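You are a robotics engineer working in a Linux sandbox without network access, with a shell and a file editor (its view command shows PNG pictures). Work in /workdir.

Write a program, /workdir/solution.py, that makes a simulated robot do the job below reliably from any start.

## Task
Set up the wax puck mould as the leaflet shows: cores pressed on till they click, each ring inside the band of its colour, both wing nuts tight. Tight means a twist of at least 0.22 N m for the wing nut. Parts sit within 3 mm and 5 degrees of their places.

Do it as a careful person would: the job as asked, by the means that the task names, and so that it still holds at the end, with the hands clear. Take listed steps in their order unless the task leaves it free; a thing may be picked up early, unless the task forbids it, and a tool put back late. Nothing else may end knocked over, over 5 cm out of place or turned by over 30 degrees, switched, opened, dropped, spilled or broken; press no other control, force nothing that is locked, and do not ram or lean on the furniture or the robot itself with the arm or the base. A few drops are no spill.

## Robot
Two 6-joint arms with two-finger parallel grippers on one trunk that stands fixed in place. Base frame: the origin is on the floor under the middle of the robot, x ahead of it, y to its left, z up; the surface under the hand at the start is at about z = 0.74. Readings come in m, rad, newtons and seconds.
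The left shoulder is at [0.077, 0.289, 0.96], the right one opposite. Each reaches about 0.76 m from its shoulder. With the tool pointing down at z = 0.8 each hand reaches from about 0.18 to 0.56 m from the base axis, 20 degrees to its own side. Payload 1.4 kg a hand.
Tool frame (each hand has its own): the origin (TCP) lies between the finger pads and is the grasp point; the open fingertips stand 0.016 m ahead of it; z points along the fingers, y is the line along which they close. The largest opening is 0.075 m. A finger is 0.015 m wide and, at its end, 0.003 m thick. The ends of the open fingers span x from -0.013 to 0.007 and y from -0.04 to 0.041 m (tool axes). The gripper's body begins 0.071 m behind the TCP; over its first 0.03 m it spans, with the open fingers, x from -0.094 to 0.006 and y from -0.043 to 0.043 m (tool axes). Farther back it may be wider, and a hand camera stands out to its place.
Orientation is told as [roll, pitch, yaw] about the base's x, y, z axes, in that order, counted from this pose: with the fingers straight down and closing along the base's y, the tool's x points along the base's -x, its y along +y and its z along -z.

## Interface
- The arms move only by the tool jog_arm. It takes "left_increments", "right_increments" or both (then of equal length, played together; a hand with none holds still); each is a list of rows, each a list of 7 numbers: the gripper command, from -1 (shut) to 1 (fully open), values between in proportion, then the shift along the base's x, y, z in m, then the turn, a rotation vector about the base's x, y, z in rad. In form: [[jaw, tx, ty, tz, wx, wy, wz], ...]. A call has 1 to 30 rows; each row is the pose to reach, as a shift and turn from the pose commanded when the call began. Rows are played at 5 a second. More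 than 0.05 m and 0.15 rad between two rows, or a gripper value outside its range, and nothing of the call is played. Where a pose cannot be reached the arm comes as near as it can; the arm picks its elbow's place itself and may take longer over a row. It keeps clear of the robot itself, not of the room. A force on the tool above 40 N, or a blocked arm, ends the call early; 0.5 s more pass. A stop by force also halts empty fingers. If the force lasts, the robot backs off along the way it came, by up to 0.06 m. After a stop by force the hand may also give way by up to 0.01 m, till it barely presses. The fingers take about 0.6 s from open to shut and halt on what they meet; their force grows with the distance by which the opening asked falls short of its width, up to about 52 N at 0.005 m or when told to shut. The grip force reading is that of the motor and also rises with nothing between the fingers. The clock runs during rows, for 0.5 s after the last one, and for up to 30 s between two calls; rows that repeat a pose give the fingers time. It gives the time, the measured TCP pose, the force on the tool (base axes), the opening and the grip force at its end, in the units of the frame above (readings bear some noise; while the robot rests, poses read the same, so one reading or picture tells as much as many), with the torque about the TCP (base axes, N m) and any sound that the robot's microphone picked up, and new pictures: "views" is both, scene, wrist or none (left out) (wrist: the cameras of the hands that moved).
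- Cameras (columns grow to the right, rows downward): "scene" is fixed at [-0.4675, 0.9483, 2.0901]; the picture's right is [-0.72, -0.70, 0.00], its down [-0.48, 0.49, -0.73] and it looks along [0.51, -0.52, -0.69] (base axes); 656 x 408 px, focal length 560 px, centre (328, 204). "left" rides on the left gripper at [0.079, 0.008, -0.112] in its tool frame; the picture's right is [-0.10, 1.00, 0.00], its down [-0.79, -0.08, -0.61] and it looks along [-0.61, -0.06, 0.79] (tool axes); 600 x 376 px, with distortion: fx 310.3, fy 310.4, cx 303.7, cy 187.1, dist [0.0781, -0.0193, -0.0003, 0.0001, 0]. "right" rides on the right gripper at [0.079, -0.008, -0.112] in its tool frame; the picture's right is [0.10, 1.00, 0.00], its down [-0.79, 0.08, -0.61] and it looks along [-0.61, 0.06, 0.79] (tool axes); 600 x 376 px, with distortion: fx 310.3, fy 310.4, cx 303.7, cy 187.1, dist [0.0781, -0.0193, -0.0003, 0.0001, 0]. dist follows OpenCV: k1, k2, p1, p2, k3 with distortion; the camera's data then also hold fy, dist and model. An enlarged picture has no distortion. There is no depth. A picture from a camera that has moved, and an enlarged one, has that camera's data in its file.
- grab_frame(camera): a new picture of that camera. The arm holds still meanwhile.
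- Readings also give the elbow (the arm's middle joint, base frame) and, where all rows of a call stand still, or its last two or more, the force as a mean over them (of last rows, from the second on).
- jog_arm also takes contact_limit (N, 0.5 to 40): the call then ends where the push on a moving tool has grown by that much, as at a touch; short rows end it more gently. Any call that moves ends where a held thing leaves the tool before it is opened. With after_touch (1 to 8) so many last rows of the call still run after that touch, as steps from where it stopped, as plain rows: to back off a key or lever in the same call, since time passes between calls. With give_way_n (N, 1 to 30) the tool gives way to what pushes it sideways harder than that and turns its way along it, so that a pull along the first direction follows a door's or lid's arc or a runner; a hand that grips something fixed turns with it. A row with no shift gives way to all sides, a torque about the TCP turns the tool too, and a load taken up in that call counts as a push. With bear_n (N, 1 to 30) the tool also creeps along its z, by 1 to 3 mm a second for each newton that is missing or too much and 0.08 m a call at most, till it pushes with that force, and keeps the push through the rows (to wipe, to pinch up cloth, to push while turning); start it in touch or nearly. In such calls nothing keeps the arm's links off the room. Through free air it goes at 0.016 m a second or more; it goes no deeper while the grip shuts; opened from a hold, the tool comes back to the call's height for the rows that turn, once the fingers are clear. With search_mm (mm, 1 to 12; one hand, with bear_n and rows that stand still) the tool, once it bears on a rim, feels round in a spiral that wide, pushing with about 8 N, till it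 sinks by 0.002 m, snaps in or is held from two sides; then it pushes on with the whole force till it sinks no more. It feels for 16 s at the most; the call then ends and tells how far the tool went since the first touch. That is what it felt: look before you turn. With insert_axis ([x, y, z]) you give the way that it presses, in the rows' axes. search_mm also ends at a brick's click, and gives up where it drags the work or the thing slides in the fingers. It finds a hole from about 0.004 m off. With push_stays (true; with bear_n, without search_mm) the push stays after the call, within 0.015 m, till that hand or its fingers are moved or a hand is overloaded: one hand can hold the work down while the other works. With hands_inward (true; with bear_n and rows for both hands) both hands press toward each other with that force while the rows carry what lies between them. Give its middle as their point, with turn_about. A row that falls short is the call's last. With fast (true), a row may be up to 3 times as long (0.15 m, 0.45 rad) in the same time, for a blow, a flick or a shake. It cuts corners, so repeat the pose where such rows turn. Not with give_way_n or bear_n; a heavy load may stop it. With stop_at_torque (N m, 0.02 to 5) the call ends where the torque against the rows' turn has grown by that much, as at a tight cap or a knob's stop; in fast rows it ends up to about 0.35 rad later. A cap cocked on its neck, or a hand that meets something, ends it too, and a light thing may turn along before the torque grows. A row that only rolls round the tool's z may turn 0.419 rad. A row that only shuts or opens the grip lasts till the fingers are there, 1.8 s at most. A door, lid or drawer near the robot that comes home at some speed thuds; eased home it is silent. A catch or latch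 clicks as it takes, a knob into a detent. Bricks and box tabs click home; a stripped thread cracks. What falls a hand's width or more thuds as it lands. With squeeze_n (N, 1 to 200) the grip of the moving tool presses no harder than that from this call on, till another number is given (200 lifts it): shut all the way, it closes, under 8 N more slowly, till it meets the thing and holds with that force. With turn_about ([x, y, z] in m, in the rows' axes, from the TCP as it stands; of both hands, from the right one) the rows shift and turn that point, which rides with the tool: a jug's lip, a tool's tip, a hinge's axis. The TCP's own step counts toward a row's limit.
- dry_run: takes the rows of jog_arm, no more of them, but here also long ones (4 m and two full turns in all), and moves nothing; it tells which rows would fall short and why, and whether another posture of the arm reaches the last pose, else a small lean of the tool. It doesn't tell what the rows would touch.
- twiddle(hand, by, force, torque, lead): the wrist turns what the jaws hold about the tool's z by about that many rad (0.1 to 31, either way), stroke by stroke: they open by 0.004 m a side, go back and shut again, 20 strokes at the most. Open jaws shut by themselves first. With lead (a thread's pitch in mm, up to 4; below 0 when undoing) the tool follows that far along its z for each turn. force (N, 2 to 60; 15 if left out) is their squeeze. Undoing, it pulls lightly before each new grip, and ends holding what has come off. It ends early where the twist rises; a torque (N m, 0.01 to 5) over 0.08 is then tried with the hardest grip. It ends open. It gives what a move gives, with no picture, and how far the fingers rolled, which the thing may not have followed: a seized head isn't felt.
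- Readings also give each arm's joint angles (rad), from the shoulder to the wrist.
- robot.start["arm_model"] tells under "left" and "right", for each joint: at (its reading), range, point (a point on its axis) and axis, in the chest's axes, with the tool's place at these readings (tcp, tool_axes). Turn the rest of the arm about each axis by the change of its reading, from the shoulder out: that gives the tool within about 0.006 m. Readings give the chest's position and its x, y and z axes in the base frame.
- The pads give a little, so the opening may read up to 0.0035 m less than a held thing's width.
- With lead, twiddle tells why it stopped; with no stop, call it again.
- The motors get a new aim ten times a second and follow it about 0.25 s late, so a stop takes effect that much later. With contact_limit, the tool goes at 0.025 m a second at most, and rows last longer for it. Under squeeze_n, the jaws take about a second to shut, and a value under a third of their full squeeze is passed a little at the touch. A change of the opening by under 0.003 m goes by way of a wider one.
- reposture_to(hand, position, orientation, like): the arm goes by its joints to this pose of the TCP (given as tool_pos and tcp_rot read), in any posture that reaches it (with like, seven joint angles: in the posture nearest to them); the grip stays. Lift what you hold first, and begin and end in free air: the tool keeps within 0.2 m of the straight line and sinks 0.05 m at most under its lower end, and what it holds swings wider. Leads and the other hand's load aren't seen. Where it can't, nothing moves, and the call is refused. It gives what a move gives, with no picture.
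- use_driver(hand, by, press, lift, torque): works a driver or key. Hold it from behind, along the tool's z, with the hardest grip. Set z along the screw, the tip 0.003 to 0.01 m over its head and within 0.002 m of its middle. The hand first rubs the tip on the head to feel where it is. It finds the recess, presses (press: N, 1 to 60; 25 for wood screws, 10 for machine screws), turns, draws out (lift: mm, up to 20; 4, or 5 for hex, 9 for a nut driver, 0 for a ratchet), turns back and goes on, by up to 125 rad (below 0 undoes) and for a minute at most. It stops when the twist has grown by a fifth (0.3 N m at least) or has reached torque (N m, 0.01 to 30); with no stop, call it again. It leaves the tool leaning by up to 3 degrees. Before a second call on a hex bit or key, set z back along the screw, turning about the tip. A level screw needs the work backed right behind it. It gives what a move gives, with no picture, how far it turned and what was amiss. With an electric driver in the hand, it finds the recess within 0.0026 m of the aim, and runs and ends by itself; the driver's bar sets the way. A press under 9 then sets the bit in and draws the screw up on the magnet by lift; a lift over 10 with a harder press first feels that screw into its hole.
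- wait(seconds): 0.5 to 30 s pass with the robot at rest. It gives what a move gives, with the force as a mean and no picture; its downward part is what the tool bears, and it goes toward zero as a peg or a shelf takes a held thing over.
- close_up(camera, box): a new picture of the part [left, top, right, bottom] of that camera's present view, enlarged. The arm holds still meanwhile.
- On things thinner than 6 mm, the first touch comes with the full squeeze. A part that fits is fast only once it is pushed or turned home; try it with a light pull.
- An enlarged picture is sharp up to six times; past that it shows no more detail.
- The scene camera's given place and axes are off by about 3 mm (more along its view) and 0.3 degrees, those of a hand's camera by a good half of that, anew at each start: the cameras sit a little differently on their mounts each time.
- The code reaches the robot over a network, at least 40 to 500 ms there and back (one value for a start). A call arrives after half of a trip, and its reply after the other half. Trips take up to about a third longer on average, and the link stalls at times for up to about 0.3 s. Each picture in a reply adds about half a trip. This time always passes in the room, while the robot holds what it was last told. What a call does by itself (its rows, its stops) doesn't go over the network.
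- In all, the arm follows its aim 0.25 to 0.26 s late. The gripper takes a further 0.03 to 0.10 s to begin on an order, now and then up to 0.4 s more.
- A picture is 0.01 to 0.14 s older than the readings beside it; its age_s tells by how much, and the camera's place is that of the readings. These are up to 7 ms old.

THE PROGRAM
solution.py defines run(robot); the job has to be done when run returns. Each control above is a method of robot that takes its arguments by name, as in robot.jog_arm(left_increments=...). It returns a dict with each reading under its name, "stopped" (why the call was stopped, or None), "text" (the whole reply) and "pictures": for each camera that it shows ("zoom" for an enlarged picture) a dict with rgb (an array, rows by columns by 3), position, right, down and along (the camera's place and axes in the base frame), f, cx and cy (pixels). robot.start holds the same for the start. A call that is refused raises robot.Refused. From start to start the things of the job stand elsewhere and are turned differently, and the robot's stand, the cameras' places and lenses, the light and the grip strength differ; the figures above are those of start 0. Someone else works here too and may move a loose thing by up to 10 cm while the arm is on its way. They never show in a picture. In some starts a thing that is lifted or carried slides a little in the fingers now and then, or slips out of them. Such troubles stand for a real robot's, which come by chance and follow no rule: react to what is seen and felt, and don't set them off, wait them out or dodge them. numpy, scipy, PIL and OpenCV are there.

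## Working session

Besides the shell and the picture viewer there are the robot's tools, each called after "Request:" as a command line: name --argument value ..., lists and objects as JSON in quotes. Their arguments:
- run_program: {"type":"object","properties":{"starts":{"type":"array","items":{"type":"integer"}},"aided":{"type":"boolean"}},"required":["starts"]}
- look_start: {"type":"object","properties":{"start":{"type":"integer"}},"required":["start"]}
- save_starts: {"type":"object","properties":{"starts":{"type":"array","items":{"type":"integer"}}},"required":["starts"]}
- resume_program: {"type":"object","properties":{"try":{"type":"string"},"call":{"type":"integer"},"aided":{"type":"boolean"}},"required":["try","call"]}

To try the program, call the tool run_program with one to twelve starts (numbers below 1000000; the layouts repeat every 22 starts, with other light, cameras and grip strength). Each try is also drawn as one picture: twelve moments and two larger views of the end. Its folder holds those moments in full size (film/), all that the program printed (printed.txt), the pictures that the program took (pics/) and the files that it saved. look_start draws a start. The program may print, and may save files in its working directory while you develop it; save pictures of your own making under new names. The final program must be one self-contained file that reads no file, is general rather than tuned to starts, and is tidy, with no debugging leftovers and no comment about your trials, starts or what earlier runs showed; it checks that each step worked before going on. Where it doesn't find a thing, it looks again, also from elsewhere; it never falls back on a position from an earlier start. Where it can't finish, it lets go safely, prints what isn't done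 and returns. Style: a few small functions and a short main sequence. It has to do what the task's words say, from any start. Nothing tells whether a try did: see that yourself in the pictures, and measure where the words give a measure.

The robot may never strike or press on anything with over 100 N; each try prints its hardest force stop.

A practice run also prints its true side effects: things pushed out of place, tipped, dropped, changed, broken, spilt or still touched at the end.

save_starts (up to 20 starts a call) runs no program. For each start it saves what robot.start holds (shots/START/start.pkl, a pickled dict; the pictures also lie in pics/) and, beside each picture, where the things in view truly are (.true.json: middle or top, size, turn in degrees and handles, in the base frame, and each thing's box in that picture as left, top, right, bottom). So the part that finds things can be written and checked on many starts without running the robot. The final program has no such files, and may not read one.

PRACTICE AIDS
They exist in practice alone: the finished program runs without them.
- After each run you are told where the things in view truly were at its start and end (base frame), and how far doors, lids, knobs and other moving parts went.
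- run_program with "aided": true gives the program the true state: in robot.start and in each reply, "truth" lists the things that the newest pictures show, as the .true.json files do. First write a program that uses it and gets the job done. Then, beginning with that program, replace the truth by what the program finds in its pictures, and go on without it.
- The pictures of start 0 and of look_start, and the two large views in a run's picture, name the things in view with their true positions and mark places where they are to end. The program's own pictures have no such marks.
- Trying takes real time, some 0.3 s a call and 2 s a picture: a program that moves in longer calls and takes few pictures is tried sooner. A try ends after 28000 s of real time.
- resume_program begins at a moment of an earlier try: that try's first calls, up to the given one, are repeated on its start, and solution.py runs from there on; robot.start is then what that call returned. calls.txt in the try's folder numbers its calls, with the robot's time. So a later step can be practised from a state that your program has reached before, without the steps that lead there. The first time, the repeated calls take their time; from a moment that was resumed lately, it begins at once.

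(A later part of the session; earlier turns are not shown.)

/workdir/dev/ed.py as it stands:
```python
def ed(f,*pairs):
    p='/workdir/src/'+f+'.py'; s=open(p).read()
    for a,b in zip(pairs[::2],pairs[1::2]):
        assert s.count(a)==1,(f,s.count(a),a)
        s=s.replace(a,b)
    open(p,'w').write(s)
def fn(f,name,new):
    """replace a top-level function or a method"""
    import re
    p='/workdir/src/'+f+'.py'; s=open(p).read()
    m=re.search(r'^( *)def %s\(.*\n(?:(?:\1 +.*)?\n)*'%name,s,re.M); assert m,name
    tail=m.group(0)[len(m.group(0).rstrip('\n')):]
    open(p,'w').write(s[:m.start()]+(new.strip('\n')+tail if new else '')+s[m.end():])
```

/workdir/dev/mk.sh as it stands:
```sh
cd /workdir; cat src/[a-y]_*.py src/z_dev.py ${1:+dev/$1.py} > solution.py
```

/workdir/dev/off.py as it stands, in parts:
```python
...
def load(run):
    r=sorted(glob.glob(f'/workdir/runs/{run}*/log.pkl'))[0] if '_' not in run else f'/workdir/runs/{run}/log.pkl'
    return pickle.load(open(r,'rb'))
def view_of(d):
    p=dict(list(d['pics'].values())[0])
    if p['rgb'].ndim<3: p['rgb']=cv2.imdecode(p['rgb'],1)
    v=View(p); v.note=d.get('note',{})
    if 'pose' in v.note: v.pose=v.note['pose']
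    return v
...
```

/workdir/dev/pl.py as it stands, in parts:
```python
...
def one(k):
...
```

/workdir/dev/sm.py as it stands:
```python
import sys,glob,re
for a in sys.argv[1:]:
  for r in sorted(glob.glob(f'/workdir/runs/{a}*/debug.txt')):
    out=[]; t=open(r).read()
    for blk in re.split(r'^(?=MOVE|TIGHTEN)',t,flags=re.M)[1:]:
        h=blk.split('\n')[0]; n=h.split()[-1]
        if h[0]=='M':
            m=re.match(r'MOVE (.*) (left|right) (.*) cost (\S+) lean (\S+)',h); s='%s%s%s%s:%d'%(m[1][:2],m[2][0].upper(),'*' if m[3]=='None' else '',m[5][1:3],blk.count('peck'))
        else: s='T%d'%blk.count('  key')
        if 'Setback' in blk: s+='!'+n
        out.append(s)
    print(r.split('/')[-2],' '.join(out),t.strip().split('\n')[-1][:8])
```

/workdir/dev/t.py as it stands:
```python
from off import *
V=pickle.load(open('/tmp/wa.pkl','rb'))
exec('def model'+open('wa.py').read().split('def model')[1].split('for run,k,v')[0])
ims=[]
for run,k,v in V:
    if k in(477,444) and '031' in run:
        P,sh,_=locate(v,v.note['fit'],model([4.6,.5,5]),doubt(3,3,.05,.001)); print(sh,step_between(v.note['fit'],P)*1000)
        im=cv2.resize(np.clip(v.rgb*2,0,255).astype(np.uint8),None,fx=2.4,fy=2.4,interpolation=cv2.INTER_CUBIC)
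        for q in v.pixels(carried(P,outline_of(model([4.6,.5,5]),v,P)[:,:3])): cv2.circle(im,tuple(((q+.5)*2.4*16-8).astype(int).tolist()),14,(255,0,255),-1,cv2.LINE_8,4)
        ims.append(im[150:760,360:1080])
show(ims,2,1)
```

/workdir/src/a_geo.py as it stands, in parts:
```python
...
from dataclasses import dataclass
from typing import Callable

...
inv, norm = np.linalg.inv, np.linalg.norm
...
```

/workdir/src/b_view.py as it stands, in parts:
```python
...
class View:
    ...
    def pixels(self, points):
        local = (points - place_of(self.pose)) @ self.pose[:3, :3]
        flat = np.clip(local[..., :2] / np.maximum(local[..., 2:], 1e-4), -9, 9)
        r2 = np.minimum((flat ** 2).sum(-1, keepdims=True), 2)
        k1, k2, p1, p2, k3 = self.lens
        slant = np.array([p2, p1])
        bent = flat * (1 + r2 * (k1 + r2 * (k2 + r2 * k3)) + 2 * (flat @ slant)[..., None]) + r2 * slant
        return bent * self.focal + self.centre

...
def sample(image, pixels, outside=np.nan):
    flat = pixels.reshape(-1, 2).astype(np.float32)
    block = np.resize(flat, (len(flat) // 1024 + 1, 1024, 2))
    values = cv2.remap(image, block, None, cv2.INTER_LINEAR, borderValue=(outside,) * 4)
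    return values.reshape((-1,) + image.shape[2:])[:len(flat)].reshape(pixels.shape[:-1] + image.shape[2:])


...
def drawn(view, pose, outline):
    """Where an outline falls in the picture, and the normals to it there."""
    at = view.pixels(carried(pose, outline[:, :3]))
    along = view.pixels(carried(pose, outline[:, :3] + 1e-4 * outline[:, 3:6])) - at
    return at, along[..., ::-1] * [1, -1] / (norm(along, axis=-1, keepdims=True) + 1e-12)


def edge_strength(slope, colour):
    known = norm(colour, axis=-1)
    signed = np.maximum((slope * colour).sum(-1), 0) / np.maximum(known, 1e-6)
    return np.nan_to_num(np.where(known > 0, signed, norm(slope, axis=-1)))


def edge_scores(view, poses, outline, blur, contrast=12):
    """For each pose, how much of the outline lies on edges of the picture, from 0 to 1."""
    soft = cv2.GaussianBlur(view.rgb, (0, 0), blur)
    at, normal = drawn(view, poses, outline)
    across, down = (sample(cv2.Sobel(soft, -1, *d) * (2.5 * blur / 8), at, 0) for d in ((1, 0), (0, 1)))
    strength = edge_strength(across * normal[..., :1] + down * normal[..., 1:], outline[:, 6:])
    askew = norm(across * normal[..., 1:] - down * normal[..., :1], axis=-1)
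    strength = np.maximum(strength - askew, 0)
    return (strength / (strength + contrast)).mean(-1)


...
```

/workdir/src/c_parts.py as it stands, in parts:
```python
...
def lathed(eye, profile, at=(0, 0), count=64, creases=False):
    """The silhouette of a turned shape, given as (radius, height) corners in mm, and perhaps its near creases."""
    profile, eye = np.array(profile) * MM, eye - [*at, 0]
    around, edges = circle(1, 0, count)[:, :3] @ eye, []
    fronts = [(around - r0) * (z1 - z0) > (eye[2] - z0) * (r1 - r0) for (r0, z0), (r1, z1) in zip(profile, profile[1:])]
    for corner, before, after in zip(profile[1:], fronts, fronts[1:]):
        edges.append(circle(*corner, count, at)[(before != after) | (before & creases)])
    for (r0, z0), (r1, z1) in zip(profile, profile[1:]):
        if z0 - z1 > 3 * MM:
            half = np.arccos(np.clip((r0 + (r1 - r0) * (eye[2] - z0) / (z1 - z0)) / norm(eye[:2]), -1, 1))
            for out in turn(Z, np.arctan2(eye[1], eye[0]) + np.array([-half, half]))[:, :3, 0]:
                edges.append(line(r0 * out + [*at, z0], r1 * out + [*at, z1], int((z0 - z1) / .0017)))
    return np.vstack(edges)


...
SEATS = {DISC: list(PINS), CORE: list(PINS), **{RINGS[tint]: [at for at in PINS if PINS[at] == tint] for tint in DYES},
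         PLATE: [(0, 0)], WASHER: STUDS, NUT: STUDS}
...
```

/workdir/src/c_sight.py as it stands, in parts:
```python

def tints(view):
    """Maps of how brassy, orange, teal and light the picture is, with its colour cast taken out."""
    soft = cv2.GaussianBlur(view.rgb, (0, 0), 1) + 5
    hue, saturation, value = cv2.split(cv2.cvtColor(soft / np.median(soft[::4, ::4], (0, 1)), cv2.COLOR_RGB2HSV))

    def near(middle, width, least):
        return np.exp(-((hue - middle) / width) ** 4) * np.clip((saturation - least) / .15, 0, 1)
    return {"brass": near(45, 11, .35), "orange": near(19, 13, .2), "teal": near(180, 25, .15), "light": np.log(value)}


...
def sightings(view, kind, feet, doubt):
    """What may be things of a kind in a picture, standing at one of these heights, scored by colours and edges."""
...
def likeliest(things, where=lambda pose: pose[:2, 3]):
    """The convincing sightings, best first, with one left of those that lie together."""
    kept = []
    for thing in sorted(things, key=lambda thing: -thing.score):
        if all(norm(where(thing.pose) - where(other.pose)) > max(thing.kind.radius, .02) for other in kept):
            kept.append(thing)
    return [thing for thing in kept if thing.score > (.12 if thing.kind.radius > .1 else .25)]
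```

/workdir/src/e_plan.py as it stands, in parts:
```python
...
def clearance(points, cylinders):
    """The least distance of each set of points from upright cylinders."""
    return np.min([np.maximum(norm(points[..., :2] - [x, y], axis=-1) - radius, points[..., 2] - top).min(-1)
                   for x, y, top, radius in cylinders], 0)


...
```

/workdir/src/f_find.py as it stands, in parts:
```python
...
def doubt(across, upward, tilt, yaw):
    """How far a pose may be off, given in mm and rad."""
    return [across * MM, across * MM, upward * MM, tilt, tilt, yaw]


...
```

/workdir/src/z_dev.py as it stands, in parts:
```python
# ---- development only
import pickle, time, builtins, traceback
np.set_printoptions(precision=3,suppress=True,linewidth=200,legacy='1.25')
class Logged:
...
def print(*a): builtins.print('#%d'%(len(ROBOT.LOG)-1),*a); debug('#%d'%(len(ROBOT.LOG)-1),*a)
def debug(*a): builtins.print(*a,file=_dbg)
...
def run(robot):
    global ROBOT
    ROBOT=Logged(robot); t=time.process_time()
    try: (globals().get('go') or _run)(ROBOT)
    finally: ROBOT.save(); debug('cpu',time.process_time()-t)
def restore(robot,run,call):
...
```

View /tmp/a.png

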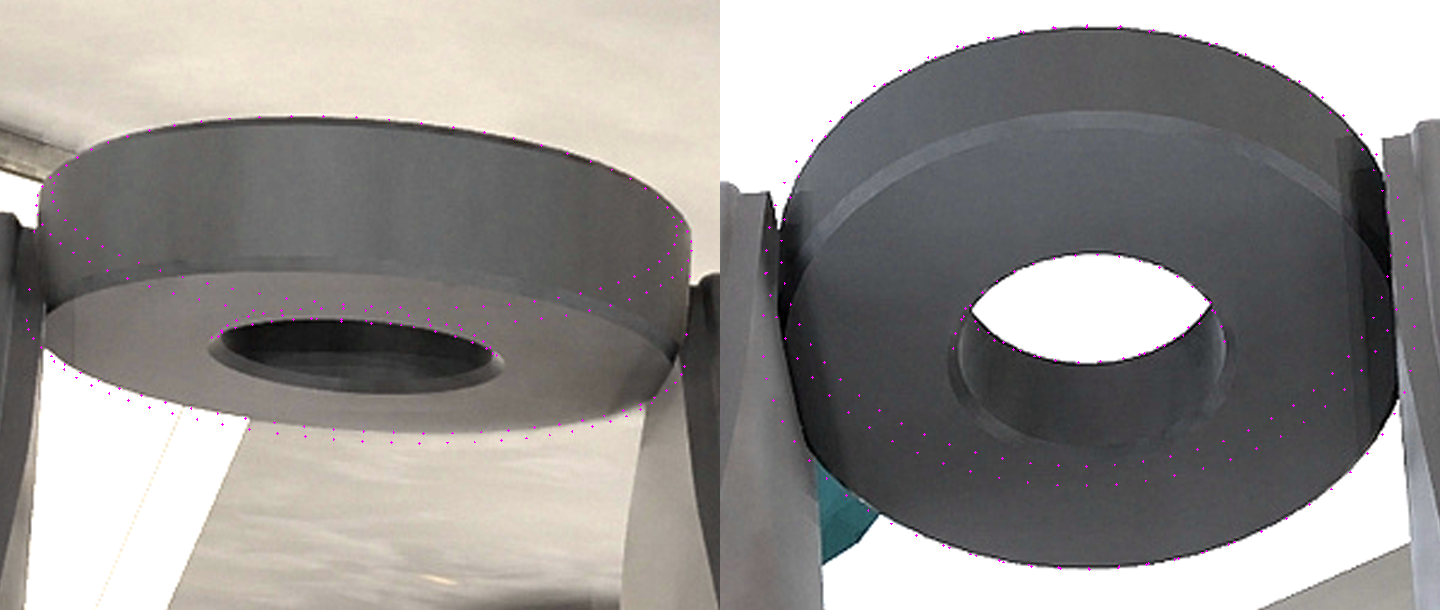

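```bash
cd /workdir/dev; python3 - <<'E'
from ed import *
ed('c_parts','(z1 - z0) > (eye[2] - z0)','(z1 - z0) < (eye[2] - z0)')
E
python3 wa.py; python3 t.py
```

```text
477 [4.56, 0.39, 5.03] 0.17 [-3.4 -3.2  0.6 -0.7 -1.8  0. ]
598 [4.6, 0.38, 5.02] 0.29 [  0.5   0.3  -0.9   7.6 -14.2   0. ]
444 [4.61, 0.37, 5.0] 0.26 [  1.3  -0.8  -1.5  -7.9 -19.8   0. ]
512 [4.62, 0.39, 5.01] 0.21 [  1.5   0.7  -1.4   7.2 -15.6  -0. ]
477 [4.56, 0.39, 5.06] 0.36 [ 1.5 -0.3 -1.2 -1.8 -7.1 -0. ]
0.7207207207207207 [-4.35 -4.05  0.95  0.54 -1.37 -0.  ]
0.584 [-0.06  0.04  0.1  -0.24 -2.98  0.  ]
```

```bash
cd /workdir/dev; cat > t.py <<'E'
from off import *
import cProfile,pstats
L=load('031_start21'); k0=[k for k,(n,kw,d) in enumerate(L) if 'state' in d.get('note',{})][:2]
views=[view_of(d) for n,kw,d in L[k0[0]+1:k0[1]+1] if 'pics' in d]
def f():
    for kind in SEATS:
        t=time.process_time(); f=[t for v in views for t in sightings(v,kind,{kind.foot},doubt(2,5,.01,.07))]
        print(kind.name,round(time.process_time()-t,1),[round(float(t.score),2) for t in likeliest(f)[:5]])
cProfile.run('f()','/tmp/p'); pstats.Stats('/tmp/p').sort_stats('tottime').print_stats(9)
import pl
cProfile.run('print(pl.one(21))','/tmp/p'); pstats.Stats('/tmp/p').sort_stats('tottime').print_stats(7)
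E
python3 t.py | cut -c1-150 | grep -v '^$'
```

```text
disc 1.1 [0.75, 0.74, 0.74, 0.7]
core 4.9 [0.91, 0.9, 0.69, 0.68]
orange ring 1.1 [0.87, 0.85]
teal ring 0.9 [0.85, 0.83]
clamp plate 5.0 [0.16]
washer 7.5 [0.55, 0.5]
wing nut 3.0 [0.65, 0.62]
Tue Dec 22 16:46:03 2026    /tmp/p
         8375332 function calls in 23.394 seconds
   Ordered by: internal time
   List reduced from 259 to 9 due to restriction <9>
   ncalls  tottime  percall  cumtime  percall filename:lineno(function)
    15340    3.388    0.000    4.579    0.000 /workdir/src/b_view.py:16(pixels)
    51840    2.723    0.000    2.723    0.000 {method 'reduce' of 'numpy.ufunc' objects}
      336    1.723    0.005    1.735    0.005 /workdir/src/c_sight.py:8(near)
     1304    1.551    0.001    1.551    0.001 {GaussianBlur}
     2384    1.180    0.000    1.180    0.000 {Sobel}
     3576    1.093    0.000    2.694    0.001 /workdir/src/b_view.py:70(<genexpr>)
      112    0.912    0.008    7.845    0.070 /workdir/src/c_sight.py:13(likely_places)
21 (31s): 
Tue Dec 22 16:46:34 2026    /tmp/p
         4032539 function calls (4032521 primitive calls) in 31.196 seconds
   Ordered by: internal time
   List reduced from 287 to 7 due to restriction <7>
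   ncalls  tottime  percall  cumtime  percall filename:lineno(function)
    60555   10.163    0.000   10.163    0.000 {method 'reduce' of 'numpy.ufunc' objects}
      628    6.791    0.011   18.133    0.029 /workdir/src/e_plan.py:56(clearance)
    60367    3.820    0.000    4.894    0.000 /workdir/src/a_geo.py:35(turn)
     8416    2.950    0.000    7.740    0.001 /workdir/src/a_geo.py:103(tool_pose)
     4210    0.997    0.000    1.789    0.000 /workdir/src/a_geo.py:110(joints_for)
```

```bash
cd /workdir/dev; python3 - <<'E'
from ed import *
ed('a_geo','from typing','from functools import lru_cache\nfrom typing')
ed('e_plan','''    return np.min([np.maximum(norm(points[..., :2] - [x, y], axis=-1) - radius, points[..., 2] - top).min(-1)
                   for x, y, top, radius in cylinders], 0)''','''    xs, ys, zs = np.moveaxis(points, -1, 0).astype(np.float32, order="C")
    return np.min([np.maximum(np.sqrt((xs - x) ** 2 + (ys - y) ** 2) - radius, zs - top).min(-1)
                   for x, y, top, radius in np.float32(cylinders)], 0)''')
ed('b_view','np.minimum((flat ** 2).sum(-1, keepdims=True), 2)','np.minimum(flat[..., :1] ** 2 + flat[..., 1:] ** 2, 2)',
'''def edge_strength(slope, colour):
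    known = norm(colour, axis=-1)
    signed = np.maximum((slope * colour).sum(-1), 0) / np.maximum(known, 1e-6)
    return np.nan_to_num(np.where(known > 0, signed, norm(slope, axis=-1)))
''','''def lengths(vectors):
    return np.sqrt(vectors ** 2 @ np.ones(vectors.shape[-1]))


def edge_strength(slope, colour):
    known = lengths(colour)
    signed = np.maximum((slope * colour) @ np.ones(3), 0) / np.maximum(known, 1e-6)
    return np.nan_to_num(np.where(known > 0, signed, lengths(slope)))


@lru_cache(4)
def gradients(view, blur):
    soft = cv2.GaussianBlur(view.rgb, (0, 0), blur)
    return [cv2.Sobel(soft, -1, *way, scale=2.5 * blur / 8) for way in ((1, 0), (0, 1))]
''','''    soft = cv2.GaussianBlur(view.rgb, (0, 0), blur)
    at, normal = drawn(view, poses, outline)
    across, down = (sample(cv2.Sobel(soft, -1, *d) * (2.5 * blur / 8), at, 0) for d in ((1, 0), (0, 1)))
''','''    at, normal = drawn(view, poses, outline)
    across, down = (sample(gradient, at, 0) for gradient in gradients(view, round(blur, 1)))
''','askew = norm(across * normal[..., 1:] - down * normal[..., :1], axis=-1)','askew = lengths(across * normal[..., 1:] - down * normal[..., :1])',
'(norm(along, axis=-1, keepdims=True) + 1e-12)','(lengths(along)[..., None] + 1e-12)')
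ed('c_sight','def tints(view):','@lru_cache(16)\ndef tints(view):','np.exp(-((hue - middle) / width) ** 4)','np.exp(-np.square(((hue - middle) / width) ** 2))')
ed('z_dev','import pickle, time, builtins, traceback\n','import pickle, time, builtins, traceback, resource\ncv2.setNumThreads(1)\n',"debug('cpu',time.process_time()-t)","debug('cpu',round(time.process_time()-t),resource.getrusage(0).ru_maxrss//1000)")
E
echo "import resource; print(resource.getrusage(0).ru_maxrss//1000)" >> t.py; python3 t.py | cut -c1-150 | grep -v '^$' | grep -v '^  *[0-9]*  .*[:{]'; cd ..; sh dev/mk.sh
```

```text
disc 0.7 [0.75, 0.74, 0.74, 0.7]
core 3.2 [0.91, 0.9, 0.69, 0.68]
orange ring 0.6 [0.87, 0.85]
teal ring 0.5 [0.85, 0.83]
clamp plate 5.5 [0.16]
washer 5.5 [0.55, 0.5]
wing nut 2.4 [0.65, 0.62]
Tue Dec 22 16:48:35 2026    /tmp/p
         8264980 function calls in 19.347 seconds
   List reduced from 261 to 9 due to restriction <9>
21 (18s): 
Tue Dec 22 16:48:53 2026    /tmp/p
         3835271 function calls (3835253 primitive calls) in 18.118 seconds
   List reduced from 290 to 7 due to restriction <7>
308
```

Request:
run_program --starts '[1,2,3,4,5,6,7,9,12,19]' --aided true

```text
start 1: the program ran to its end; ended at 1000 s after 483 calls; force stops 0; side effects: none; picture: runs/032_start1/film.png
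truly, at the start (base frame, m): mould base middle [0.571, 0.115, 0.773], turned -159.0 degrees; stamp disc middle [0.513, 0.487, 0.762], turned -90.0 degrees; mould ring middle [0.563, 0.584, 0.755], turned 139.0 degrees; stamp disc middle [0.513, 0.421, 0.762], turned -90.0 degrees; mould ring middle [0.249, 0.335, 0.755], turned 50.0 degrees; stamp disc middle [0.513, 0.355, 0.762], turned -90.0 degrees; mould ring middle [0.646, 0.305, 0.755], turned -120.0 degrees; stamp disc middle [0.513, 0.289, 0.762], turned -90.0 degrees; mould ring middle [0.276, 0.211, 0.755], turned -5.0 degrees; clamp plate middle [0.576, -0.163, 0.756], turned -91.0 degrees; thick washer middle [0.378, -0.228, 0.742], turned -174.0 degrees; thick washer middle [0.386, 0.108, 0.742], turned 94.0 degrees; mould core middle [0.445, -0.146, 0.76], turned -158.0 degrees; mould core middle [0.426, -0.085, 0.76], turned 92.0 degrees; mould core middle [0.356, -0.057, 0.76], turned 37.0 degrees; mould core middle [0.464, -0.277, 0.76], turned -175.0 degrees
truly, at the end (base frame, m): mould base middle [0.571, 0.115, 0.773], turned -159.0 degrees; stamp disc middle [0.624, 0.092, 0.758], turned -137.0 degrees; mould ring middle [0.563, 0.584, 0.755], turned 139.0 degrees; stamp disc middle [0.547, 0.063, 0.758], turned -135.0 degrees; mould ring middle [0.249, 0.335, 0.755], turned 50.0 degrees; stamp disc middle [0.595, 0.167, 0.758], turned -169.0 degrees; mould ring middle [0.646, 0.305, 0.755], turned -120.0 degrees; stamp disc middle [0.519, 0.138, 0.758], turned -130.0 degrees; mould ring middle [0.266, 0.12, 0.755], turned -3.0 degrees; clamp plate middle [0.576, -0.163, 0.756], turned -91.0 degrees; thick washer middle [0.378, -0.228, 0.742], turned -174.0 degrees; thick washer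 middle [0.386, 0.108, 0.742], turned 94.0 degrees; mould core middle [0.624, 0.092, 0.783], turned -134.0 degrees; mould core middle [0.596, 0.167, 0.783], turned 125.0 degrees; mould core middle [0.519, 0.138, 0.783], turned -110.0 degrees; mould core middle [0.547, 0.063, 0.783], turned -136.0 degrees
#66 Setback: stopped in row 8 (left hand): the held thing left the tool; the commanded pose is now the measured one
#104 Setback: stopped in row 8 (left hand): the held thing left the tool; the commanded pose is now the measured one
#242 Setback: stopped in row 6 (left hand): the arm was blocked; the commanded pose is now the measured one
#379 Setback: stopped in row 1 (left hand): the held thing left the tool; the commanded pose is now the measured one
#418 Setback: the orange ring is not where it was
#453 Setback: the wing nut is not where it was
#482 Setback: the orange ring is not where it was
#482 Not done: 2 x orange ring not fitted, 2 x teal ring not fitted, 1 x clamp plate not fitted, 2 x washer not fitted, 2 x wing nut not fitted, 2 x wing nut not tight

start 2: the program ran to its end; ended at 5250 s after 2268 calls; force stops 0; side effects: none; picture: runs/032_start2/film.png
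truly, at the start (base frame, m): mould base middle [0.5, 0.112, 0.773], turned -98.0 degrees; stamp disc middle [0.465, 0.499, 0.762], turned -75.0 degrees; mould ring middle [0.641, 0.351, 0.755], turned -112.0 degrees; stamp disc middle [0.482, 0.435, 0.762], turned -75.0 degrees; mould ring middle [0.272, 0.433, 0.755], turned -155.0 degrees; stamp disc middle [0.499, 0.372, 0.762], turned -75.0 degrees; mould ring middle [0.344, 0.165, 0.755], turned -93.0 degrees; stamp disc middle [0.515, 0.308, 0.762], turned -75.0 degrees; mould ring middle [0.698, 0.478, 0.755], turned -8.0 degrees; clamp plate middle [0.56, -0.22, 0.756], turned -100.0 degrees; thick washer middle [0.339, 0.032, 0.742], turned 105.0 degrees; thick washer middle [0.32, -0.08, 0.742], turned 33.0 degrees; mould core middle [0.28, -0.029, 0.76], turned 110.0 degrees; mould core middle [0.64, 0.035, 0.76], turned 97.0 degrees; mould core middle [0.658, -0.04, 0.76], turned 134.0 degrees; mould core middle [0.387, -0.146, 0.76], turned 65.0 degrees
truly, at the end (base frame, m): mould base middle [0.5, 0.112, 0.773], turned -98.0 degrees; stamp disc middle [0.545, 0.147, 0.758], turned -168.0 degrees; mould ring middle [0.467, 0.159, 0.769], turned -134.0 degrees; stamp disc middle [0.467, 0.159, 0.758], turned -129.0 degrees; mould ring middle [0.454, 0.077, 0.769], turned 114.0 degrees; stamp disc middle [0.454, 0.077, 0.758], turned -83.0 degrees; mould ring middle [0.545, 0.147, 0.769], turned -88.0 degrees; stamp disc middle [0.534, 0.066, 0.758], turned -83.0 degrees; mould ring middle [0.533, 0.066, 0.769], turned -52.0 degrees; clamp plate middle [0.499, 0.111, 0.801], turned -98.0 degrees; thick washer middle [0.515, 0.21, 0.792], turned 112.0 degrees; thick washer middle [0.487, 0.015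, 0.792], turned 22.0 degrees; mould core middle [0.467, 0.159, 0.783], turned 147.0 degrees; mould core middle [0.534, 0.066, 0.783], turned 101.0 degrees; mould core middle [0.455, 0.078, 0.783], turned 152.0 degrees; mould core middle [0.546, 0.147, 0.783], turned 102.0 degrees
#350 Setback: stopped in row 9 (left hand): the held thing left the tool; the commanded pose is now the measured one
#438 Setback: stopped in row 9 (left hand): the held thing left the tool; the commanded pose is now the measured one
#2268 The mould is set up.

start 3: the program ran to its end; ended at 666 s after 321 calls; force stops 0; side effects: none; picture: runs/032_start3/film.png
truly, at the start (base frame, m): mould base middle [0.455, -0.094, 0.773], turned -178.0 degrees; stamp disc middle [0.366, 0.294, 0.762], turned -87.0 degrees; mould ring middle [0.533, 0.29, 0.755], turned -118.0 degrees; stamp disc middle [0.369, 0.228, 0.762], turned -87.0 degrees; mould ring middle [0.567, 0.153, 0.755], turned -171.0 degrees; stamp disc middle [0.372, 0.162, 0.762], turned -87.0 degrees; mould ring middle [0.462, 0.383, 0.755], turned -71.0 degrees; stamp disc middle [0.375, 0.096, 0.762], turned -87.0 degrees; mould ring middle [0.709, 0.25, 0.755], turned -117.0 degrees; clamp plate middle [0.681, -0.409, 0.756], turned 176.0 degrees; thick washer middle [0.291, -0.227, 0.742], turned -141.0 degrees; thick washer middle [0.347, -0.367, 0.742], turned -141.0 degrees; mould core middle [0.576, -0.289, 0.76], turned 84.0 degrees; mould core middle [0.449, -0.473, 0.76], turned -128.0 degrees; mould core middle [0.491, -0.499, 0.76], turned -172.0 degrees; mould core middle [0.466, -0.293, 0.76], turned 144.0 degrees
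truly, at the end (base frame, m): mould base middle [0.455, -0.094, 0.773], turned -178.0 degrees; stamp disc middle [0.413, -0.055, 0.758], turned -136.0 degrees; mould ring middle [0.533, 0.29, 0.755], turned -118.0 degrees; stamp disc middle [0.495, -0.052, 0.758], turned -60.0 degrees; mould ring middle [0.567, 0.153, 0.755], turned -171.0 degrees; stamp disc middle [0.497, -0.133, 0.758], turned -119.0 degrees; mould ring middle [0.462, 0.383, 0.755], turned -71.0 degrees; stamp disc middle [0.415, -0.135, 0.758], turned -132.0 degrees; mould ring middle [0.709, 0.25, 0.755], turned -117.0 degrees; clamp plate middle [0.681, -0.409, 0.756], turned 176.0 degrees; thick washer middle [0.291, -0.227, 0.742], turned -141.0 degrees; thick washer middle [0.347, -0.367, 0.742], turned -141.0 degrees; mould core middle [0.533, -0.04, 0.766], turned 103.0 degrees; mould core middle [0.413, -0.055, 0.783], turned -71.0 degrees; mould core middle [0.497, -0.133, 0.783], turned -126.0 degrees; mould core middle [0.415, -0.135, 0.783], turned 166.0 degrees
#150 Setback: stopped in row 16 (right hand): the held thing left the tool; the commanded pose is now the measured one
#242 Setback: no loose core is in sight
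#269 Setback: no loose core is in sight
#295 Setback: a part or its place is out of reach
#321 Setback: no loose core is in sight
#321 Not done: 1 x core not fitted, 2 x orange ring not fitted, 2 x teal ring not fitted, 1 x clamp plate not fitted, 2 x washer not fitted, 2 x wing nut not fitted, 2 x wing nut not tight

start 4: the program ran to its end; ended at 5308 s after 2216 calls; force stops 0; side effects: none; picture: runs/032_start4/film.png
truly, at the start (base frame, m): mould base middle [0.486, -0.201, 0.773], turned -83.0 degrees; stamp disc middle [0.293, 0.189, 0.762], turned -62.0 degrees; mould ring middle [0.645, -0.058, 0.755], turned 35.0 degrees; stamp disc middle [0.324, 0.131, 0.762], turned -62.0 degrees; mould ring middle [0.611, 0.189, 0.755], turned -127.0 degrees; stamp disc middle [0.355, 0.073, 0.762], turned -62.0 degrees; mould ring middle [0.51, 0.047, 0.755], turned -52.0 degrees; stamp disc middle [0.386, 0.015, 0.762], turned -62.0 degrees; mould ring middle [0.328, -0.093, 0.755], turned -45.0 degrees; clamp plate middle [0.596, -0.513, 0.756], turned -8.0 degrees; thick washer middle [0.281, -0.581, 0.742], turned 112.0 degrees; thick washer middle [0.494, -0.37, 0.742], turned 121.0 degrees; mould core middle [0.664, -0.186, 0.76], turned 91.0 degrees; mould core middle [0.278, -0.472, 0.76], turned -14.0 degrees; mould core middle [0.363, -0.574, 0.76], turned -98.0 degrees; wing nut middle [0.356, -0.191, 0.75], turned 93.0 degrees
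truly, at the end (base frame, m): mould base middle [0.486, -0.201, 0.773], turned -83.0 degrees; stamp disc middle [0.442, -0.165, 0.758], turned -117.0 degrees; mould ring middle [0.442, -0.165, 0.769], turned 52.0 degrees; stamp disc middle [0.521, -0.156, 0.758], turned -153.0 degrees; mould ring middle [0.521, -0.156, 0.769], turned -155.0 degrees; stamp disc middle [0.53, -0.237, 0.758], turned -107.0 degrees; mould ring middle [0.451, -0.247, 0.769], turned -80.0 degrees; stamp disc middle [0.451, -0.247, 0.758], turned -140.0 degrees; mould ring middle [0.53, -0.238, 0.769], turned -67.0 degrees; clamp plate middle [0.486, -0.202, 0.801], turned 97.0 degrees; thick washer middle [0.475, -0.103, 0.792], turned 34.0 degrees; thick washer middle [0.497, -0.298, 0.792], turned 106.0 degrees; mould core middle [0.521, -0.156, 0.783], turned 96.0 degrees; mould core middle [0.451, -0.247, 0.783], turned 35.0 degrees; mould core middle [0.442, -0.165, 0.783], turned 5.0 degrees; mould core middle [0.531, -0.237, 0.783], turned -49.0 degrees
#2216 The mould is set up.

start 5: the program ran to its end; ended at 743 s after 422 calls; force stops 0; side effects: none; picture: runs/032_start5/film.png
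truly, at the start (base frame, m): mould base middle [0.545, 0.0, 0.773], turned -90.0 degrees; stamp disc middle [0.508, 0.398, 0.762], turned -80.0 degrees; mould ring middle [0.675, 0.292, 0.755], turned 28.0 degrees; stamp disc middle [0.52, 0.333, 0.762], turned -80.0 degrees; mould ring middle [0.694, 0.028, 0.755], turned 116.0 degrees; stamp disc middle [0.532, 0.268, 0.762], turned -80.0 degrees; mould ring middle [0.389, -0.025, 0.755], turned 59.0 degrees; stamp disc middle [0.544, 0.203, 0.762], turned -80.0 degrees; mould ring middle [0.372, 0.207, 0.755], turned 135.0 degrees; clamp plate middle [0.682, -0.293, 0.756], turned -92.0 degrees; thick washer middle [0.307, -0.035, 0.742], turned -172.0 degrees; thick washer middle [0.244, -0.169, 0.742], turned 151.0 degrees; mould core middle [0.517, -0.413, 0.76], turned 31.0 degrees; mould core middle [0.334, -0.248, 0.76], turned -14.0 degrees; mould core middle [0.564, -0.436, 0.76], turned 93.0 degrees; mould core middle [0.495, -0.29, 0.76], turned -48.0 degrees
truly, at the end (base frame, m): mould base middle [0.545, 0.0, 0.773], turned -90.0 degrees; stamp disc middle [0.585, -0.042, 0.758], turned -73.0 degrees; mould ring middle [0.505, 0.042, 0.769], turned 3.0 degrees; stamp disc middle [0.585, 0.041, 0.758], turned -69.0 degrees; mould ring middle [0.694, 0.028, 0.755], turned 116.0 degrees; stamp disc middle [0.505, -0.041, 0.758], turned -64.0 degrees; mould ring middle [0.389, -0.025, 0.755], turned 59.0 degrees; stamp disc middle [0.505, 0.041, 0.758], turned -104.0 degrees; mould ring middle [0.586, -0.041, 0.769], turned 107.0 degrees; clamp plate middle [0.682, -0.293, 0.756], turned -92.0 degrees; thick washer middle [0.307, -0.035, 0.742], turned -172.0 degrees; thick washer middle [0.244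, -0.169, 0.742], turned 151.0 degrees; mould core middle [0.585, 0.041, 0.783], turned 77.0 degrees; mould core middle [0.505, -0.041, 0.783], turned 6.0 degrees; mould core middle [0.585, -0.041, 0.783], turned 133.0 degrees; mould core middle [0.505, 0.041, 0.783], turned -14.0 degrees
#56 Setback: the wing nut is not where it was
#343 Setback: a part or its place is out of reach
#370 Setback: a part or its place is out of reach
#396 Setback: a part or its place is out of reach
#422 Setback: a part or its place is out of reach
#422 Not done: 2 x teal ring not fitted, 1 x clamp plate not fitted, 2 x washer not fitted, 2 x wing nut not fitted, 2 x wing nut not tight

start 6: the program ran to its end; ended at 6798 s after 2535 calls; force stops 0; side effects: none; picture: runs/032_start6/film.png
truly, at the start (base frame, m): mould base middle [0.559, -0.103, 0.773], turned 83.0 degrees; stamp disc middle [0.46, 0.289, 0.762], turned -90.0 degrees; mould ring middle [0.536, 0.447, 0.755], turned -159.0 degrees; stamp disc middle [0.46, 0.223, 0.762], turned -90.0 degrees; mould ring middle [0.271, -0.037, 0.755], turned 101.0 degrees; stamp disc middle [0.46, 0.157, 0.762], turned -90.0 degrees; mould ring middle [0.557, 0.129, 0.755], turned 145.0 degrees; stamp disc middle [0.46, 0.091, 0.762], turned -90.0 degrees; mould ring middle [0.618, 0.316, 0.755], turned -39.0 degrees; clamp plate middle [0.58, -0.442, 0.756], turned -1.0 degrees; thick washer middle [0.359, -0.151, 0.742], turned -8.0 degrees; thick washer middle [0.417, -0.481, 0.742], turned 115.0 degrees; mould core middle [0.438, -0.251, 0.76], turned 178.0 degrees; mould core middle [0.471, -0.26, 0.76], turned -178.0 degrees; mould core middle [0.32, -0.315, 0.76], turned 146.0 degrees;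 mould core middle [0.342, -0.359, 0.76], turned -117.0 degrees
truly, at the end (base frame, m): mould base middle [0.559, -0.103, 0.773], turned 83.0 degrees; stamp disc middle [0.514, -0.138, 0.758], turned -71.0 degrees; mould ring middle [0.525, -0.058, 0.769], turned 145.0 degrees; stamp disc middle [0.525, -0.057, 0.758], turned -120.0 degrees; mould ring middle [0.604, -0.067, 0.769], turned 67.0 degrees; stamp disc middle [0.604, -0.067, 0.758], turned -113.0 degrees; mould ring middle [0.514, -0.139, 0.769], turned 115.0 degrees; stamp disc middle [0.594, -0.148, 0.758], turned -114.0 degrees; mould ring middle [0.593, -0.149, 0.769], turned -112.0 degrees; clamp plate middle [0.558, -0.103, 0.801], turned 83.0 degrees; thick washer middle [0.572, -0.005, 0.792], turned -104.0 degrees; thick washer middle [0.548, -0.199, 0.792], turned 135.0 degrees; mould core middle [0.604, -0.067, 0.783], turned -154.0 degrees; mould core middle [0.594, -0.148, 0.783], turned -167.0 degrees; mould core middle [0.525, -0.057, 0.783], turned -143.0 degrees; mould core middle [0.515, -0.138, 0.783], turned -84.0 degrees
#230 Setback: the orange ring is not where it was
#518 Setback: the wing nut does not go on
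#622 Setback: the wing nut does not go on
#723 Setback: the wing nut does not go on
#2535 The mould is set up.

start 7: the program ran to its end; ended at 5709 s after 2219 calls; force stops 0; side effects: none; picture: runs/032_start7/film.png
truly, at the start (base frame, m): mould base middle [0.38, -0.09, 0.773], turned -175.0 degrees; stamp disc middle [0.485, 0.306, 0.762], turned -98.0 degrees; mould ring middle [0.625, 0.171, 0.755], turned -155.0 degrees; stamp disc middle [0.476, 0.241, 0.762], turned -98.0 degrees; mould ring middle [0.584, 0.053, 0.755], turned -135.0 degrees; stamp disc middle [0.467, 0.176, 0.762], turned -98.0 degrees; mould ring middle [0.26, 0.15, 0.755], turned -171.0 degrees; stamp disc middle [0.459, 0.11, 0.762], turned -98.0 degrees; mould ring middle [0.364, 0.118, 0.755], turned -37.0 degrees; clamp plate middle [0.562, -0.324, 0.756], turned -161.0 degrees; thick washer middle [0.579, -0.126, 0.742], turned -110.0 degrees; thick washer middle [0.324, -0.266, 0.742], turned -85.0 degrees; mould core middle [0.534, -0.019, 0.76], turned 39.0 degrees; mould core middle [0.553, -0.063, 0.76], turned 0.0 degrees; mould core middle [0.639, -0.14, 0.76], turned 34.0 degrees; mould core middle [0.382, -0.297, 0.76], turned -78.0 degrees
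truly, at the end (base frame, m): mould base middle [0.38, -0.09, 0.773], turned -175.0 degrees; stamp disc middle [0.335, -0.054, 0.758], turned -147.0 degrees; mould ring middle [0.342, -0.133, 0.769], turned 166.0 degrees; mould ring middle [0.335, -0.054, 0.769], turned -158.0 degrees; mould ring middle [0.423, -0.127, 0.769], turned 170.0 degrees; stamp disc middle [0.423, -0.127, 0.758], turned -124.0 degrees; mould ring middle [0.416, -0.046, 0.769], turned -51.0 degrees; clamp plate middle [0.378, -0.09, 0.801], turned -175.0 degrees; thick washer middle [0.477, -0.082, 0.792], turned -112.0 degrees; thick washer middle [0.282, -0.098, 0.792], turned -125.0 degrees; mould core middle [0.417, -0.047, 0.783], turned 45.0 degrees; mould core middle [0.335, -0.054, 0.783], turned 15.0 degrees; mould core middle [0.424, -0.126, 0.783], turned 45.0 degrees; mould core middle [0.342, -0.134, 0.783], turned -48.0 degrees; wing nut middle [0.477, -0.082, 0.805], turned 133.0 degrees; wing nut middle [0.282, -0.099, 0.805], turned 167.0 degrees
#2219 The mould is set up.

start 9: the program ran to its end; ended at 5663 s after 2466 calls; force stops 0; side effects: none; picture: runs/032_start9/film.png
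truly, at the start (base frame, m): mould base middle [0.434, -0.182, 0.773], turned 7.0 degrees; stamp disc middle [0.461, 0.162, 0.762], turned -93.0 degrees; mould ring middle [0.549, 0.21, 0.755], turned 84.0 degrees; stamp disc middle [0.457, 0.097, 0.762], turned -93.0 degrees; mould ring middle [0.361, 0.259, 0.755], turned -135.0 degrees; stamp disc middle [0.453, 0.031, 0.762], turned -93.0 degrees; mould ring middle [0.639, 0.067, 0.755], turned -97.0 degrees; stamp disc middle [0.449, -0.035, 0.762], turned -93.0 degrees; mould ring middle [0.62, -0.085, 0.755], turned 44.0 degrees; clamp plate middle [0.628, -0.554, 0.756], turned 27.0 degrees; thick washer middle [0.63, -0.238, 0.742], turned 46.0 degrees; thick washer middle [0.398, -0.521, 0.742], turned -149.0 degrees; mould core middle [0.697, -0.246, 0.76], turned 47.0 degrees; mould core middle [0.265, -0.331, 0.76], turned -174.0 degrees; mould core middle [0.491, -0.406, 0.76], turned 105.0 degrees; mould core middle [0.611, -0.3, 0.76], turned -173.0 degrees
truly, at the end (base frame, m): mould base middle [0.434, -0.182, 0.773], turned 7.0 degrees; stamp disc middle [0.388, -0.146, 0.758], turned -81.0 degrees; mould ring middle [0.47, -0.137, 0.769], turned 43.0 degrees; stamp disc middle [0.479, -0.217, 0.758], turned -126.0 degrees; mould ring middle [0.479, -0.217, 0.769], turned 173.0 degrees; stamp disc middle [0.47, -0.137, 0.758], turned -134.0 degrees; mould ring middle [0.388, -0.146, 0.769], turned -134.0 degrees; stamp disc middle [0.398, -0.226, 0.758], turned -119.0 degrees; mould ring middle [0.398, -0.226, 0.769], turned 34.0 degrees; clamp plate middle [0.433, -0.181, 0.801], turned 7.0 degrees; thick washer middle [0.532, -0.169, 0.792], turned 108.0 degrees; mould core middle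 [0.48, -0.216, 0.783], turned 55.0 degrees; mould core middle [0.398, -0.226, 0.783], turned -153.0 degrees; mould core middle [0.389, -0.147, 0.783], turned 142.0 degrees; mould core middle [0.47, -0.137, 0.783], turned -152.0 degrees; wing nut middle [0.532, -0.17, 0.805], turned 128.0 degrees
#226 Setback: the core does not go on
#323 Setback: the core does not go on
#2466 The mould is set up.

start 12: the program ran to its end; ended at 5435 s after 2387 calls; force stops 0; side effects: none; picture: runs/032_start12/film.png
truly, at the start (base frame, m): mould base middle [0.531, -0.118, 0.773], turned -88.0 degrees; stamp disc middle [0.448, 0.296, 0.762], turned -88.0 degrees; mould ring middle [0.465, 0.404, 0.755], turned 79.0 degrees; stamp disc middle [0.45, 0.23, 0.762], turned -88.0 degrees; mould ring middle [0.313, 0.229, 0.755], turned -179.0 degrees; stamp disc middle [0.453, 0.164, 0.762], turned -88.0 degrees; mould ring middle [0.565, 0.098, 0.755], turned -83.0 degrees; stamp disc middle [0.455, 0.099, 0.762], turned -88.0 degrees; mould ring middle [0.327, -0.086, 0.755], turned -103.0 degrees; clamp plate middle [0.641, -0.436, 0.756], turned -178.0 degrees; thick washer middle [0.647, -0.165, 0.742], turned 69.0 degrees; thick washer middle [0.4, -0.395, 0.742], turned -15.0 degrees; mould core middle [0.478, -0.422, 0.76], turned 87.0 degrees; mould core middle [0.463, -0.268, 0.76], turned 162.0 degrees; mould core middle [0.307, -0.276, 0.76], turned 125.0 degrees; mould core middle [0.407, -0.019, 0.76], turned -120.0 degrees
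truly, at the end (base frame, m): mould base middle [0.531, -0.118, 0.773], turned -89.0 degrees; stamp disc middle [0.57, -0.076, 0.758], turned -87.0 degrees; mould ring middle [0.491, -0.077, 0.769], turned 34.0 degrees; stamp disc middle [0.49, -0.077, 0.758], turned -115.0 degrees; stamp disc middle [0.492, -0.16, 0.758], turned -120.0 degrees; stamp disc middle [0.572, -0.158, 0.758], turned -102.0 degrees; clamp plate middle [0.531, -0.119, 0.801], turned -88.0 degrees; thick washer middle [0.53, -0.019, 0.792], turned 113.0 degrees; mould core middle [0.572, -0.158, 0.783], turned 118.0 degrees; mould core middle [0.492, -0.16, 0.783], turned 143.0 degrees; mould core middle [0.49, -0.078, 0.783], turned 44.0 degrees; mould core middle [0.57, -0.076, 0.783], turned -137.0 degrees; wing nut middle [0.529, -0.02, 0.805], turned 152.0 degrees; wing nut middle [0.534, -0.216, 0.805], turned -52.0 degrees; stamp board middle [0.452, 0.197, 0.749], turned -88.0 degrees
#263 Setback: the orange ring is not where it was
#1374 Setback: the fingers do not get round the nut
#2387 The mould is set up.

start 19: the program ran to its end; ended at 443 s after 181 calls; force stops 0; side effects: none; picture: runs/032_start19/film.png
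truly, at the start (base frame, m): mould base middle [0.549, -0.176, 0.773], turned -89.0 degrees; stamp disc middle [0.5, 0.235, 0.762], turned -90.0 degrees; mould ring middle [0.711, 0.155, 0.755], turned -2.0 degrees; stamp disc middle [0.5, 0.169, 0.762], turned -90.0 degrees; mould ring middle [0.621, 0.341, 0.755], turned 101.0 degrees; stamp disc middle [0.5, 0.103, 0.762], turned -90.0 degrees; mould ring middle [0.728, -0.207, 0.755], turned 17.0 degrees; stamp disc middle [0.5, 0.037, 0.762], turned -90.0 degrees; mould ring middle [0.328, -0.099, 0.755], turned -93.0 degrees; clamp plate middle [0.636, -0.55, 0.756], turned 141.0 degrees; thick washer middle [0.371, -0.019, 0.742], turned -144.0 degrees; thick washer middle [0.472, -0.443, 0.742], turned -78.0 degrees; mould core middle [0.67, -0.049, 0.76], turned 3.0 degrees; mould core middle [0.31, -0.44, 0.76], turned 24.0 degrees; mould core middle [0.302, -0.261, 0.76], turned -69.0 degrees; mould core middle [0.378, -0.166, 0.76], turned -68.0 degrees
truly, at the end (base frame, m): mould base middle [0.549, -0.176, 0.773], turned -89.0 degrees; stamp disc middle [0.508, -0.136, 0.758], turned -73.0 degrees; mould ring middle [0.711, 0.155, 0.755], turned -2.0 degrees; stamp disc middle [0.458, -0.146, 0.753], turned -135.0 degrees; mould ring middle [0.621, 0.341, 0.755], turned 101.0 degrees; stamp disc middle [0.5, 0.103, 0.762], turned -90.0 degrees; mould ring middle [0.728, -0.207, 0.755], turned 17.0 degrees; stamp disc middle [0.5, 0.037, 0.762], turned -90.0 degrees; mould ring middle [0.328, -0.099, 0.755], turned -93.0 degrees; clamp plate middle [0.636, -0.55, 0.756], turned 141.0 degrees; thick washer middle [0.371, -0.019, 0.742], turned -144.0 degrees; thick washer middle [0.472, -0.443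, 0.742], turned -78.0 degrees; mould core middle [0.67, -0.049, 0.76], turned 3.0 degrees; mould core middle [0.31, -0.44, 0.76], turned 24.0 degrees; mould core middle [0.302, -0.261, 0.76], turned -69.0 degrees; wing nut middle [0.432, -0.276, 0.75], turned 173.0 degrees
#92 Setback: stopped in row 18 (right hand): the held thing left the tool; the commanded pose is now the measured one
#122 Setback: the disc is not where it was
#151 Setback: the disc is not where it was
#180 Setback: the disc is not where it was
#180 Not done: 3 x disc not fitted, 4 x core not fitted, 2 x orange ring not fitted, 2 x teal ring not fitted, 1 x clamp plate not fitted, 2 x washer not fitted, 2 x wing nut not fitted, 2 x wing nut not tight
```

```bash
cd /workdir; python3 dev/sm.py 032; for d in runs/032*; do echo $d; cut -c1-100 $d/printed.txt; done
```

```text
032_start1 diL.6:0!#54 diL.6:0!#94 diL.6:2 diL.4:2 diL.0:1 diL.4:1 coL.6:1!#222 coL.0:1 coR.6:1 coL.7:1 coL.4:1 orL.4:0!#369 orL.4:0!#407 wiL*.4:0!#451 orL.4:0!#480 cpu 291 
032_start12 waR*.6:0 diL.7:3 diR.7:1 diL.5:1 diR.4:1 coR.4:1 coR.4:1 coR.0:1 coR.1:1 orL.5:0!#260 orL.5:1 orR.4:2 teR.7:4 teR.5:2 clR.6:1 waR.4:1 waR.2:1 wiR.5:1 wiR.2:4 T14!#508 T2 T14 T1 cpu 163 
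032_start19 diL.7:2 diR.7:0!#79 diR.7:0!#120 diR.4:0!#149 diR.5:0!#178 cpu 196 
032_start2 diL.3:1 diL.2:2 diL.0:3 diL.0:1 coL.7:1 coR.7:1 coL.4:1 coL.0:1 orL.7:5 orL.5:1 teL.2:1 teL.0:0!#337 teL.0:2 clR.6:1 waL.3:0!#427 waL.3:1 waL.1:1 wiR.4:1 wiL.2:6 T14 T13 T1 cpu 172 
032_start3 diL.4:1 diR.4:1 diL.3:1 diR.2:1 coR.3:0!#138 coR.2:1 coR.0:1 coR.0:1!#221 cpu 233 
032_start4 diR.4:1 diR.2:1 diR.2:1 diR.0:1 coR.6:2 coR.0:1 coR.2:1 coR.0:1 orR.7:14 orR.1:3 teL.7:1 teR.4:6 clR.5:3 waR.0:2 waR.1:1 wiR.1:2 wiR.0:1 T14 T13 T1 cpu 116 
032_start5 wiR*.7:0!#54 diL.7:2 diL.5:3 diL.4:2 diL.3:2 coR.7:2 coR.5:1 coR.4:1 coR.2:1 orL.7:4 orR.5:2!#318 cpu 206 
032_start6 diL.7:1 diR.7:1 diL.5:1 diR.4:1 coR.6:2 coR.3:1 coR.4:1 coR.2:1 orL*.4:0!#227 orL*.6:0 orL.6:1 orR.4:4 teL.7:1 teR.5:3 clR.4:1 waR.6:1 waR.2:1 wiL.7:30!#451 wiL.7:30!#551 wiL.7:30!#655 wiL.7:17 wiR.2:1 T13 T14 T1 cpu 197 
032_start7 diR.5:4 diL.3:1 diL.2:1 diL.1:1 coR.6:7 coR.4:2 coR.4:4 coR.0:1 orL.5:7 orL.2:4 teL.5:1 teR.2:5 clR.2:1 waR.4:1 waR.0:1 wiR.2:6 wiR.0:2 T14 T13 T1 cpu 115 
032_start9 diL.4:1 diR.4:1 diR.3:2 diR.2:4 coR.7:30!#156 coR.7:30!#259 coR.7:1 coR.4:1 coR.0:1 coR.0:1 orR.6:2 orL.5:1 teR.7:8 teL.6:3 clR.7:1 waR.5:1 waR.0:1 wiR.2:2 wiR.0:1 T15 T13 T1 cpu 214 
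runs/032_start1
#66 Setback: stopped in row 8 (left hand): the held thing left the tool; the commanded pose is now t
#104 Setback: stopped in row 8 (left hand): the held thing left the tool; the commanded pose is now 
#242 Setback: stopped in row 6 (left hand): the arm was blocked; the commanded pose is now the measu
#379 Setback: stopped in row 1 (left hand): the held thing left the tool; the commanded pose is now 
#418 Setback: the orange ring is not where it was
#453 Setback: the wing nut is not where it was
#482 Setback: the orange ring is not where it was
#482 Not done: 2 x orange ring not fitted, 2 x teal ring not fitted, 1 x clamp plate not fitted, 2 x
runs/032_start12
#263 Setback: the orange ring is not where it was
#1374 Setback: the fingers do not get round the nut
#2387 The mould is set up.
runs/032_start19
#92 Setback: stopped in row 18 (right hand): the held thing left the tool; the commanded pose is now
#122 Setback: the disc is not where it was
#151 Setback: the disc is not where it was
#180 Setback: the disc is not where it was
#180 Not done: 3 x disc not fitted, 4 x core not fitted, 2 x orange ring not fitted, 2 x teal ring n
runs/032_start2
#350 Setback: stopped in row 9 (left hand): the held thing left the tool; the commanded pose is now 
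#438 Setback: stopped in row 9 (left hand): the held thing left the tool; the commanded pose is now 
#2268 The mould is set up.
runs/032_start3
#150 Setback: stopped in row 16 (right hand): the held thing left the tool; the commanded pose is no
#242 Setback: no loose core is in sight
#269 Setback: no loose core is in sight
#295 Setback: a part or its place is out of reach
#321 Setback: no loose core is in sight
#321 Not done: 1 x core not fitted, 2 x orange ring not fitted, 2 x teal ring not fitted, 1 x clamp 
runs/032_start4
#2216 The mould is set up.
runs/032_start5
#56 Setback: the wing nut is not where it was
#343 Setback: a part or its place is out of reach
#370 Setback: a part or its place is out of reach
#396 Setback: a part or its place is out of reach
#422 Setback: a part or its place is out of reach
#422 Not done: 2 x teal ring not fitted, 1 x clamp plate not fitted, 2 x washer not fitted, 2 x wing
runs/032_start6
#230 Setback: the orange ring is not where it was
#518 Setback: the wing nut does not go on
#622 Setback: the wing nut does not go on
#723 Setback: the wing nut does not go on
#2535 The mould is set up.
runs/032_start7
#2219 The mould is set up.
runs/032_start9
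#226 Setback: the core does not go on
#323 Setback: the core does not go on
#2466 The mould is set up.
```

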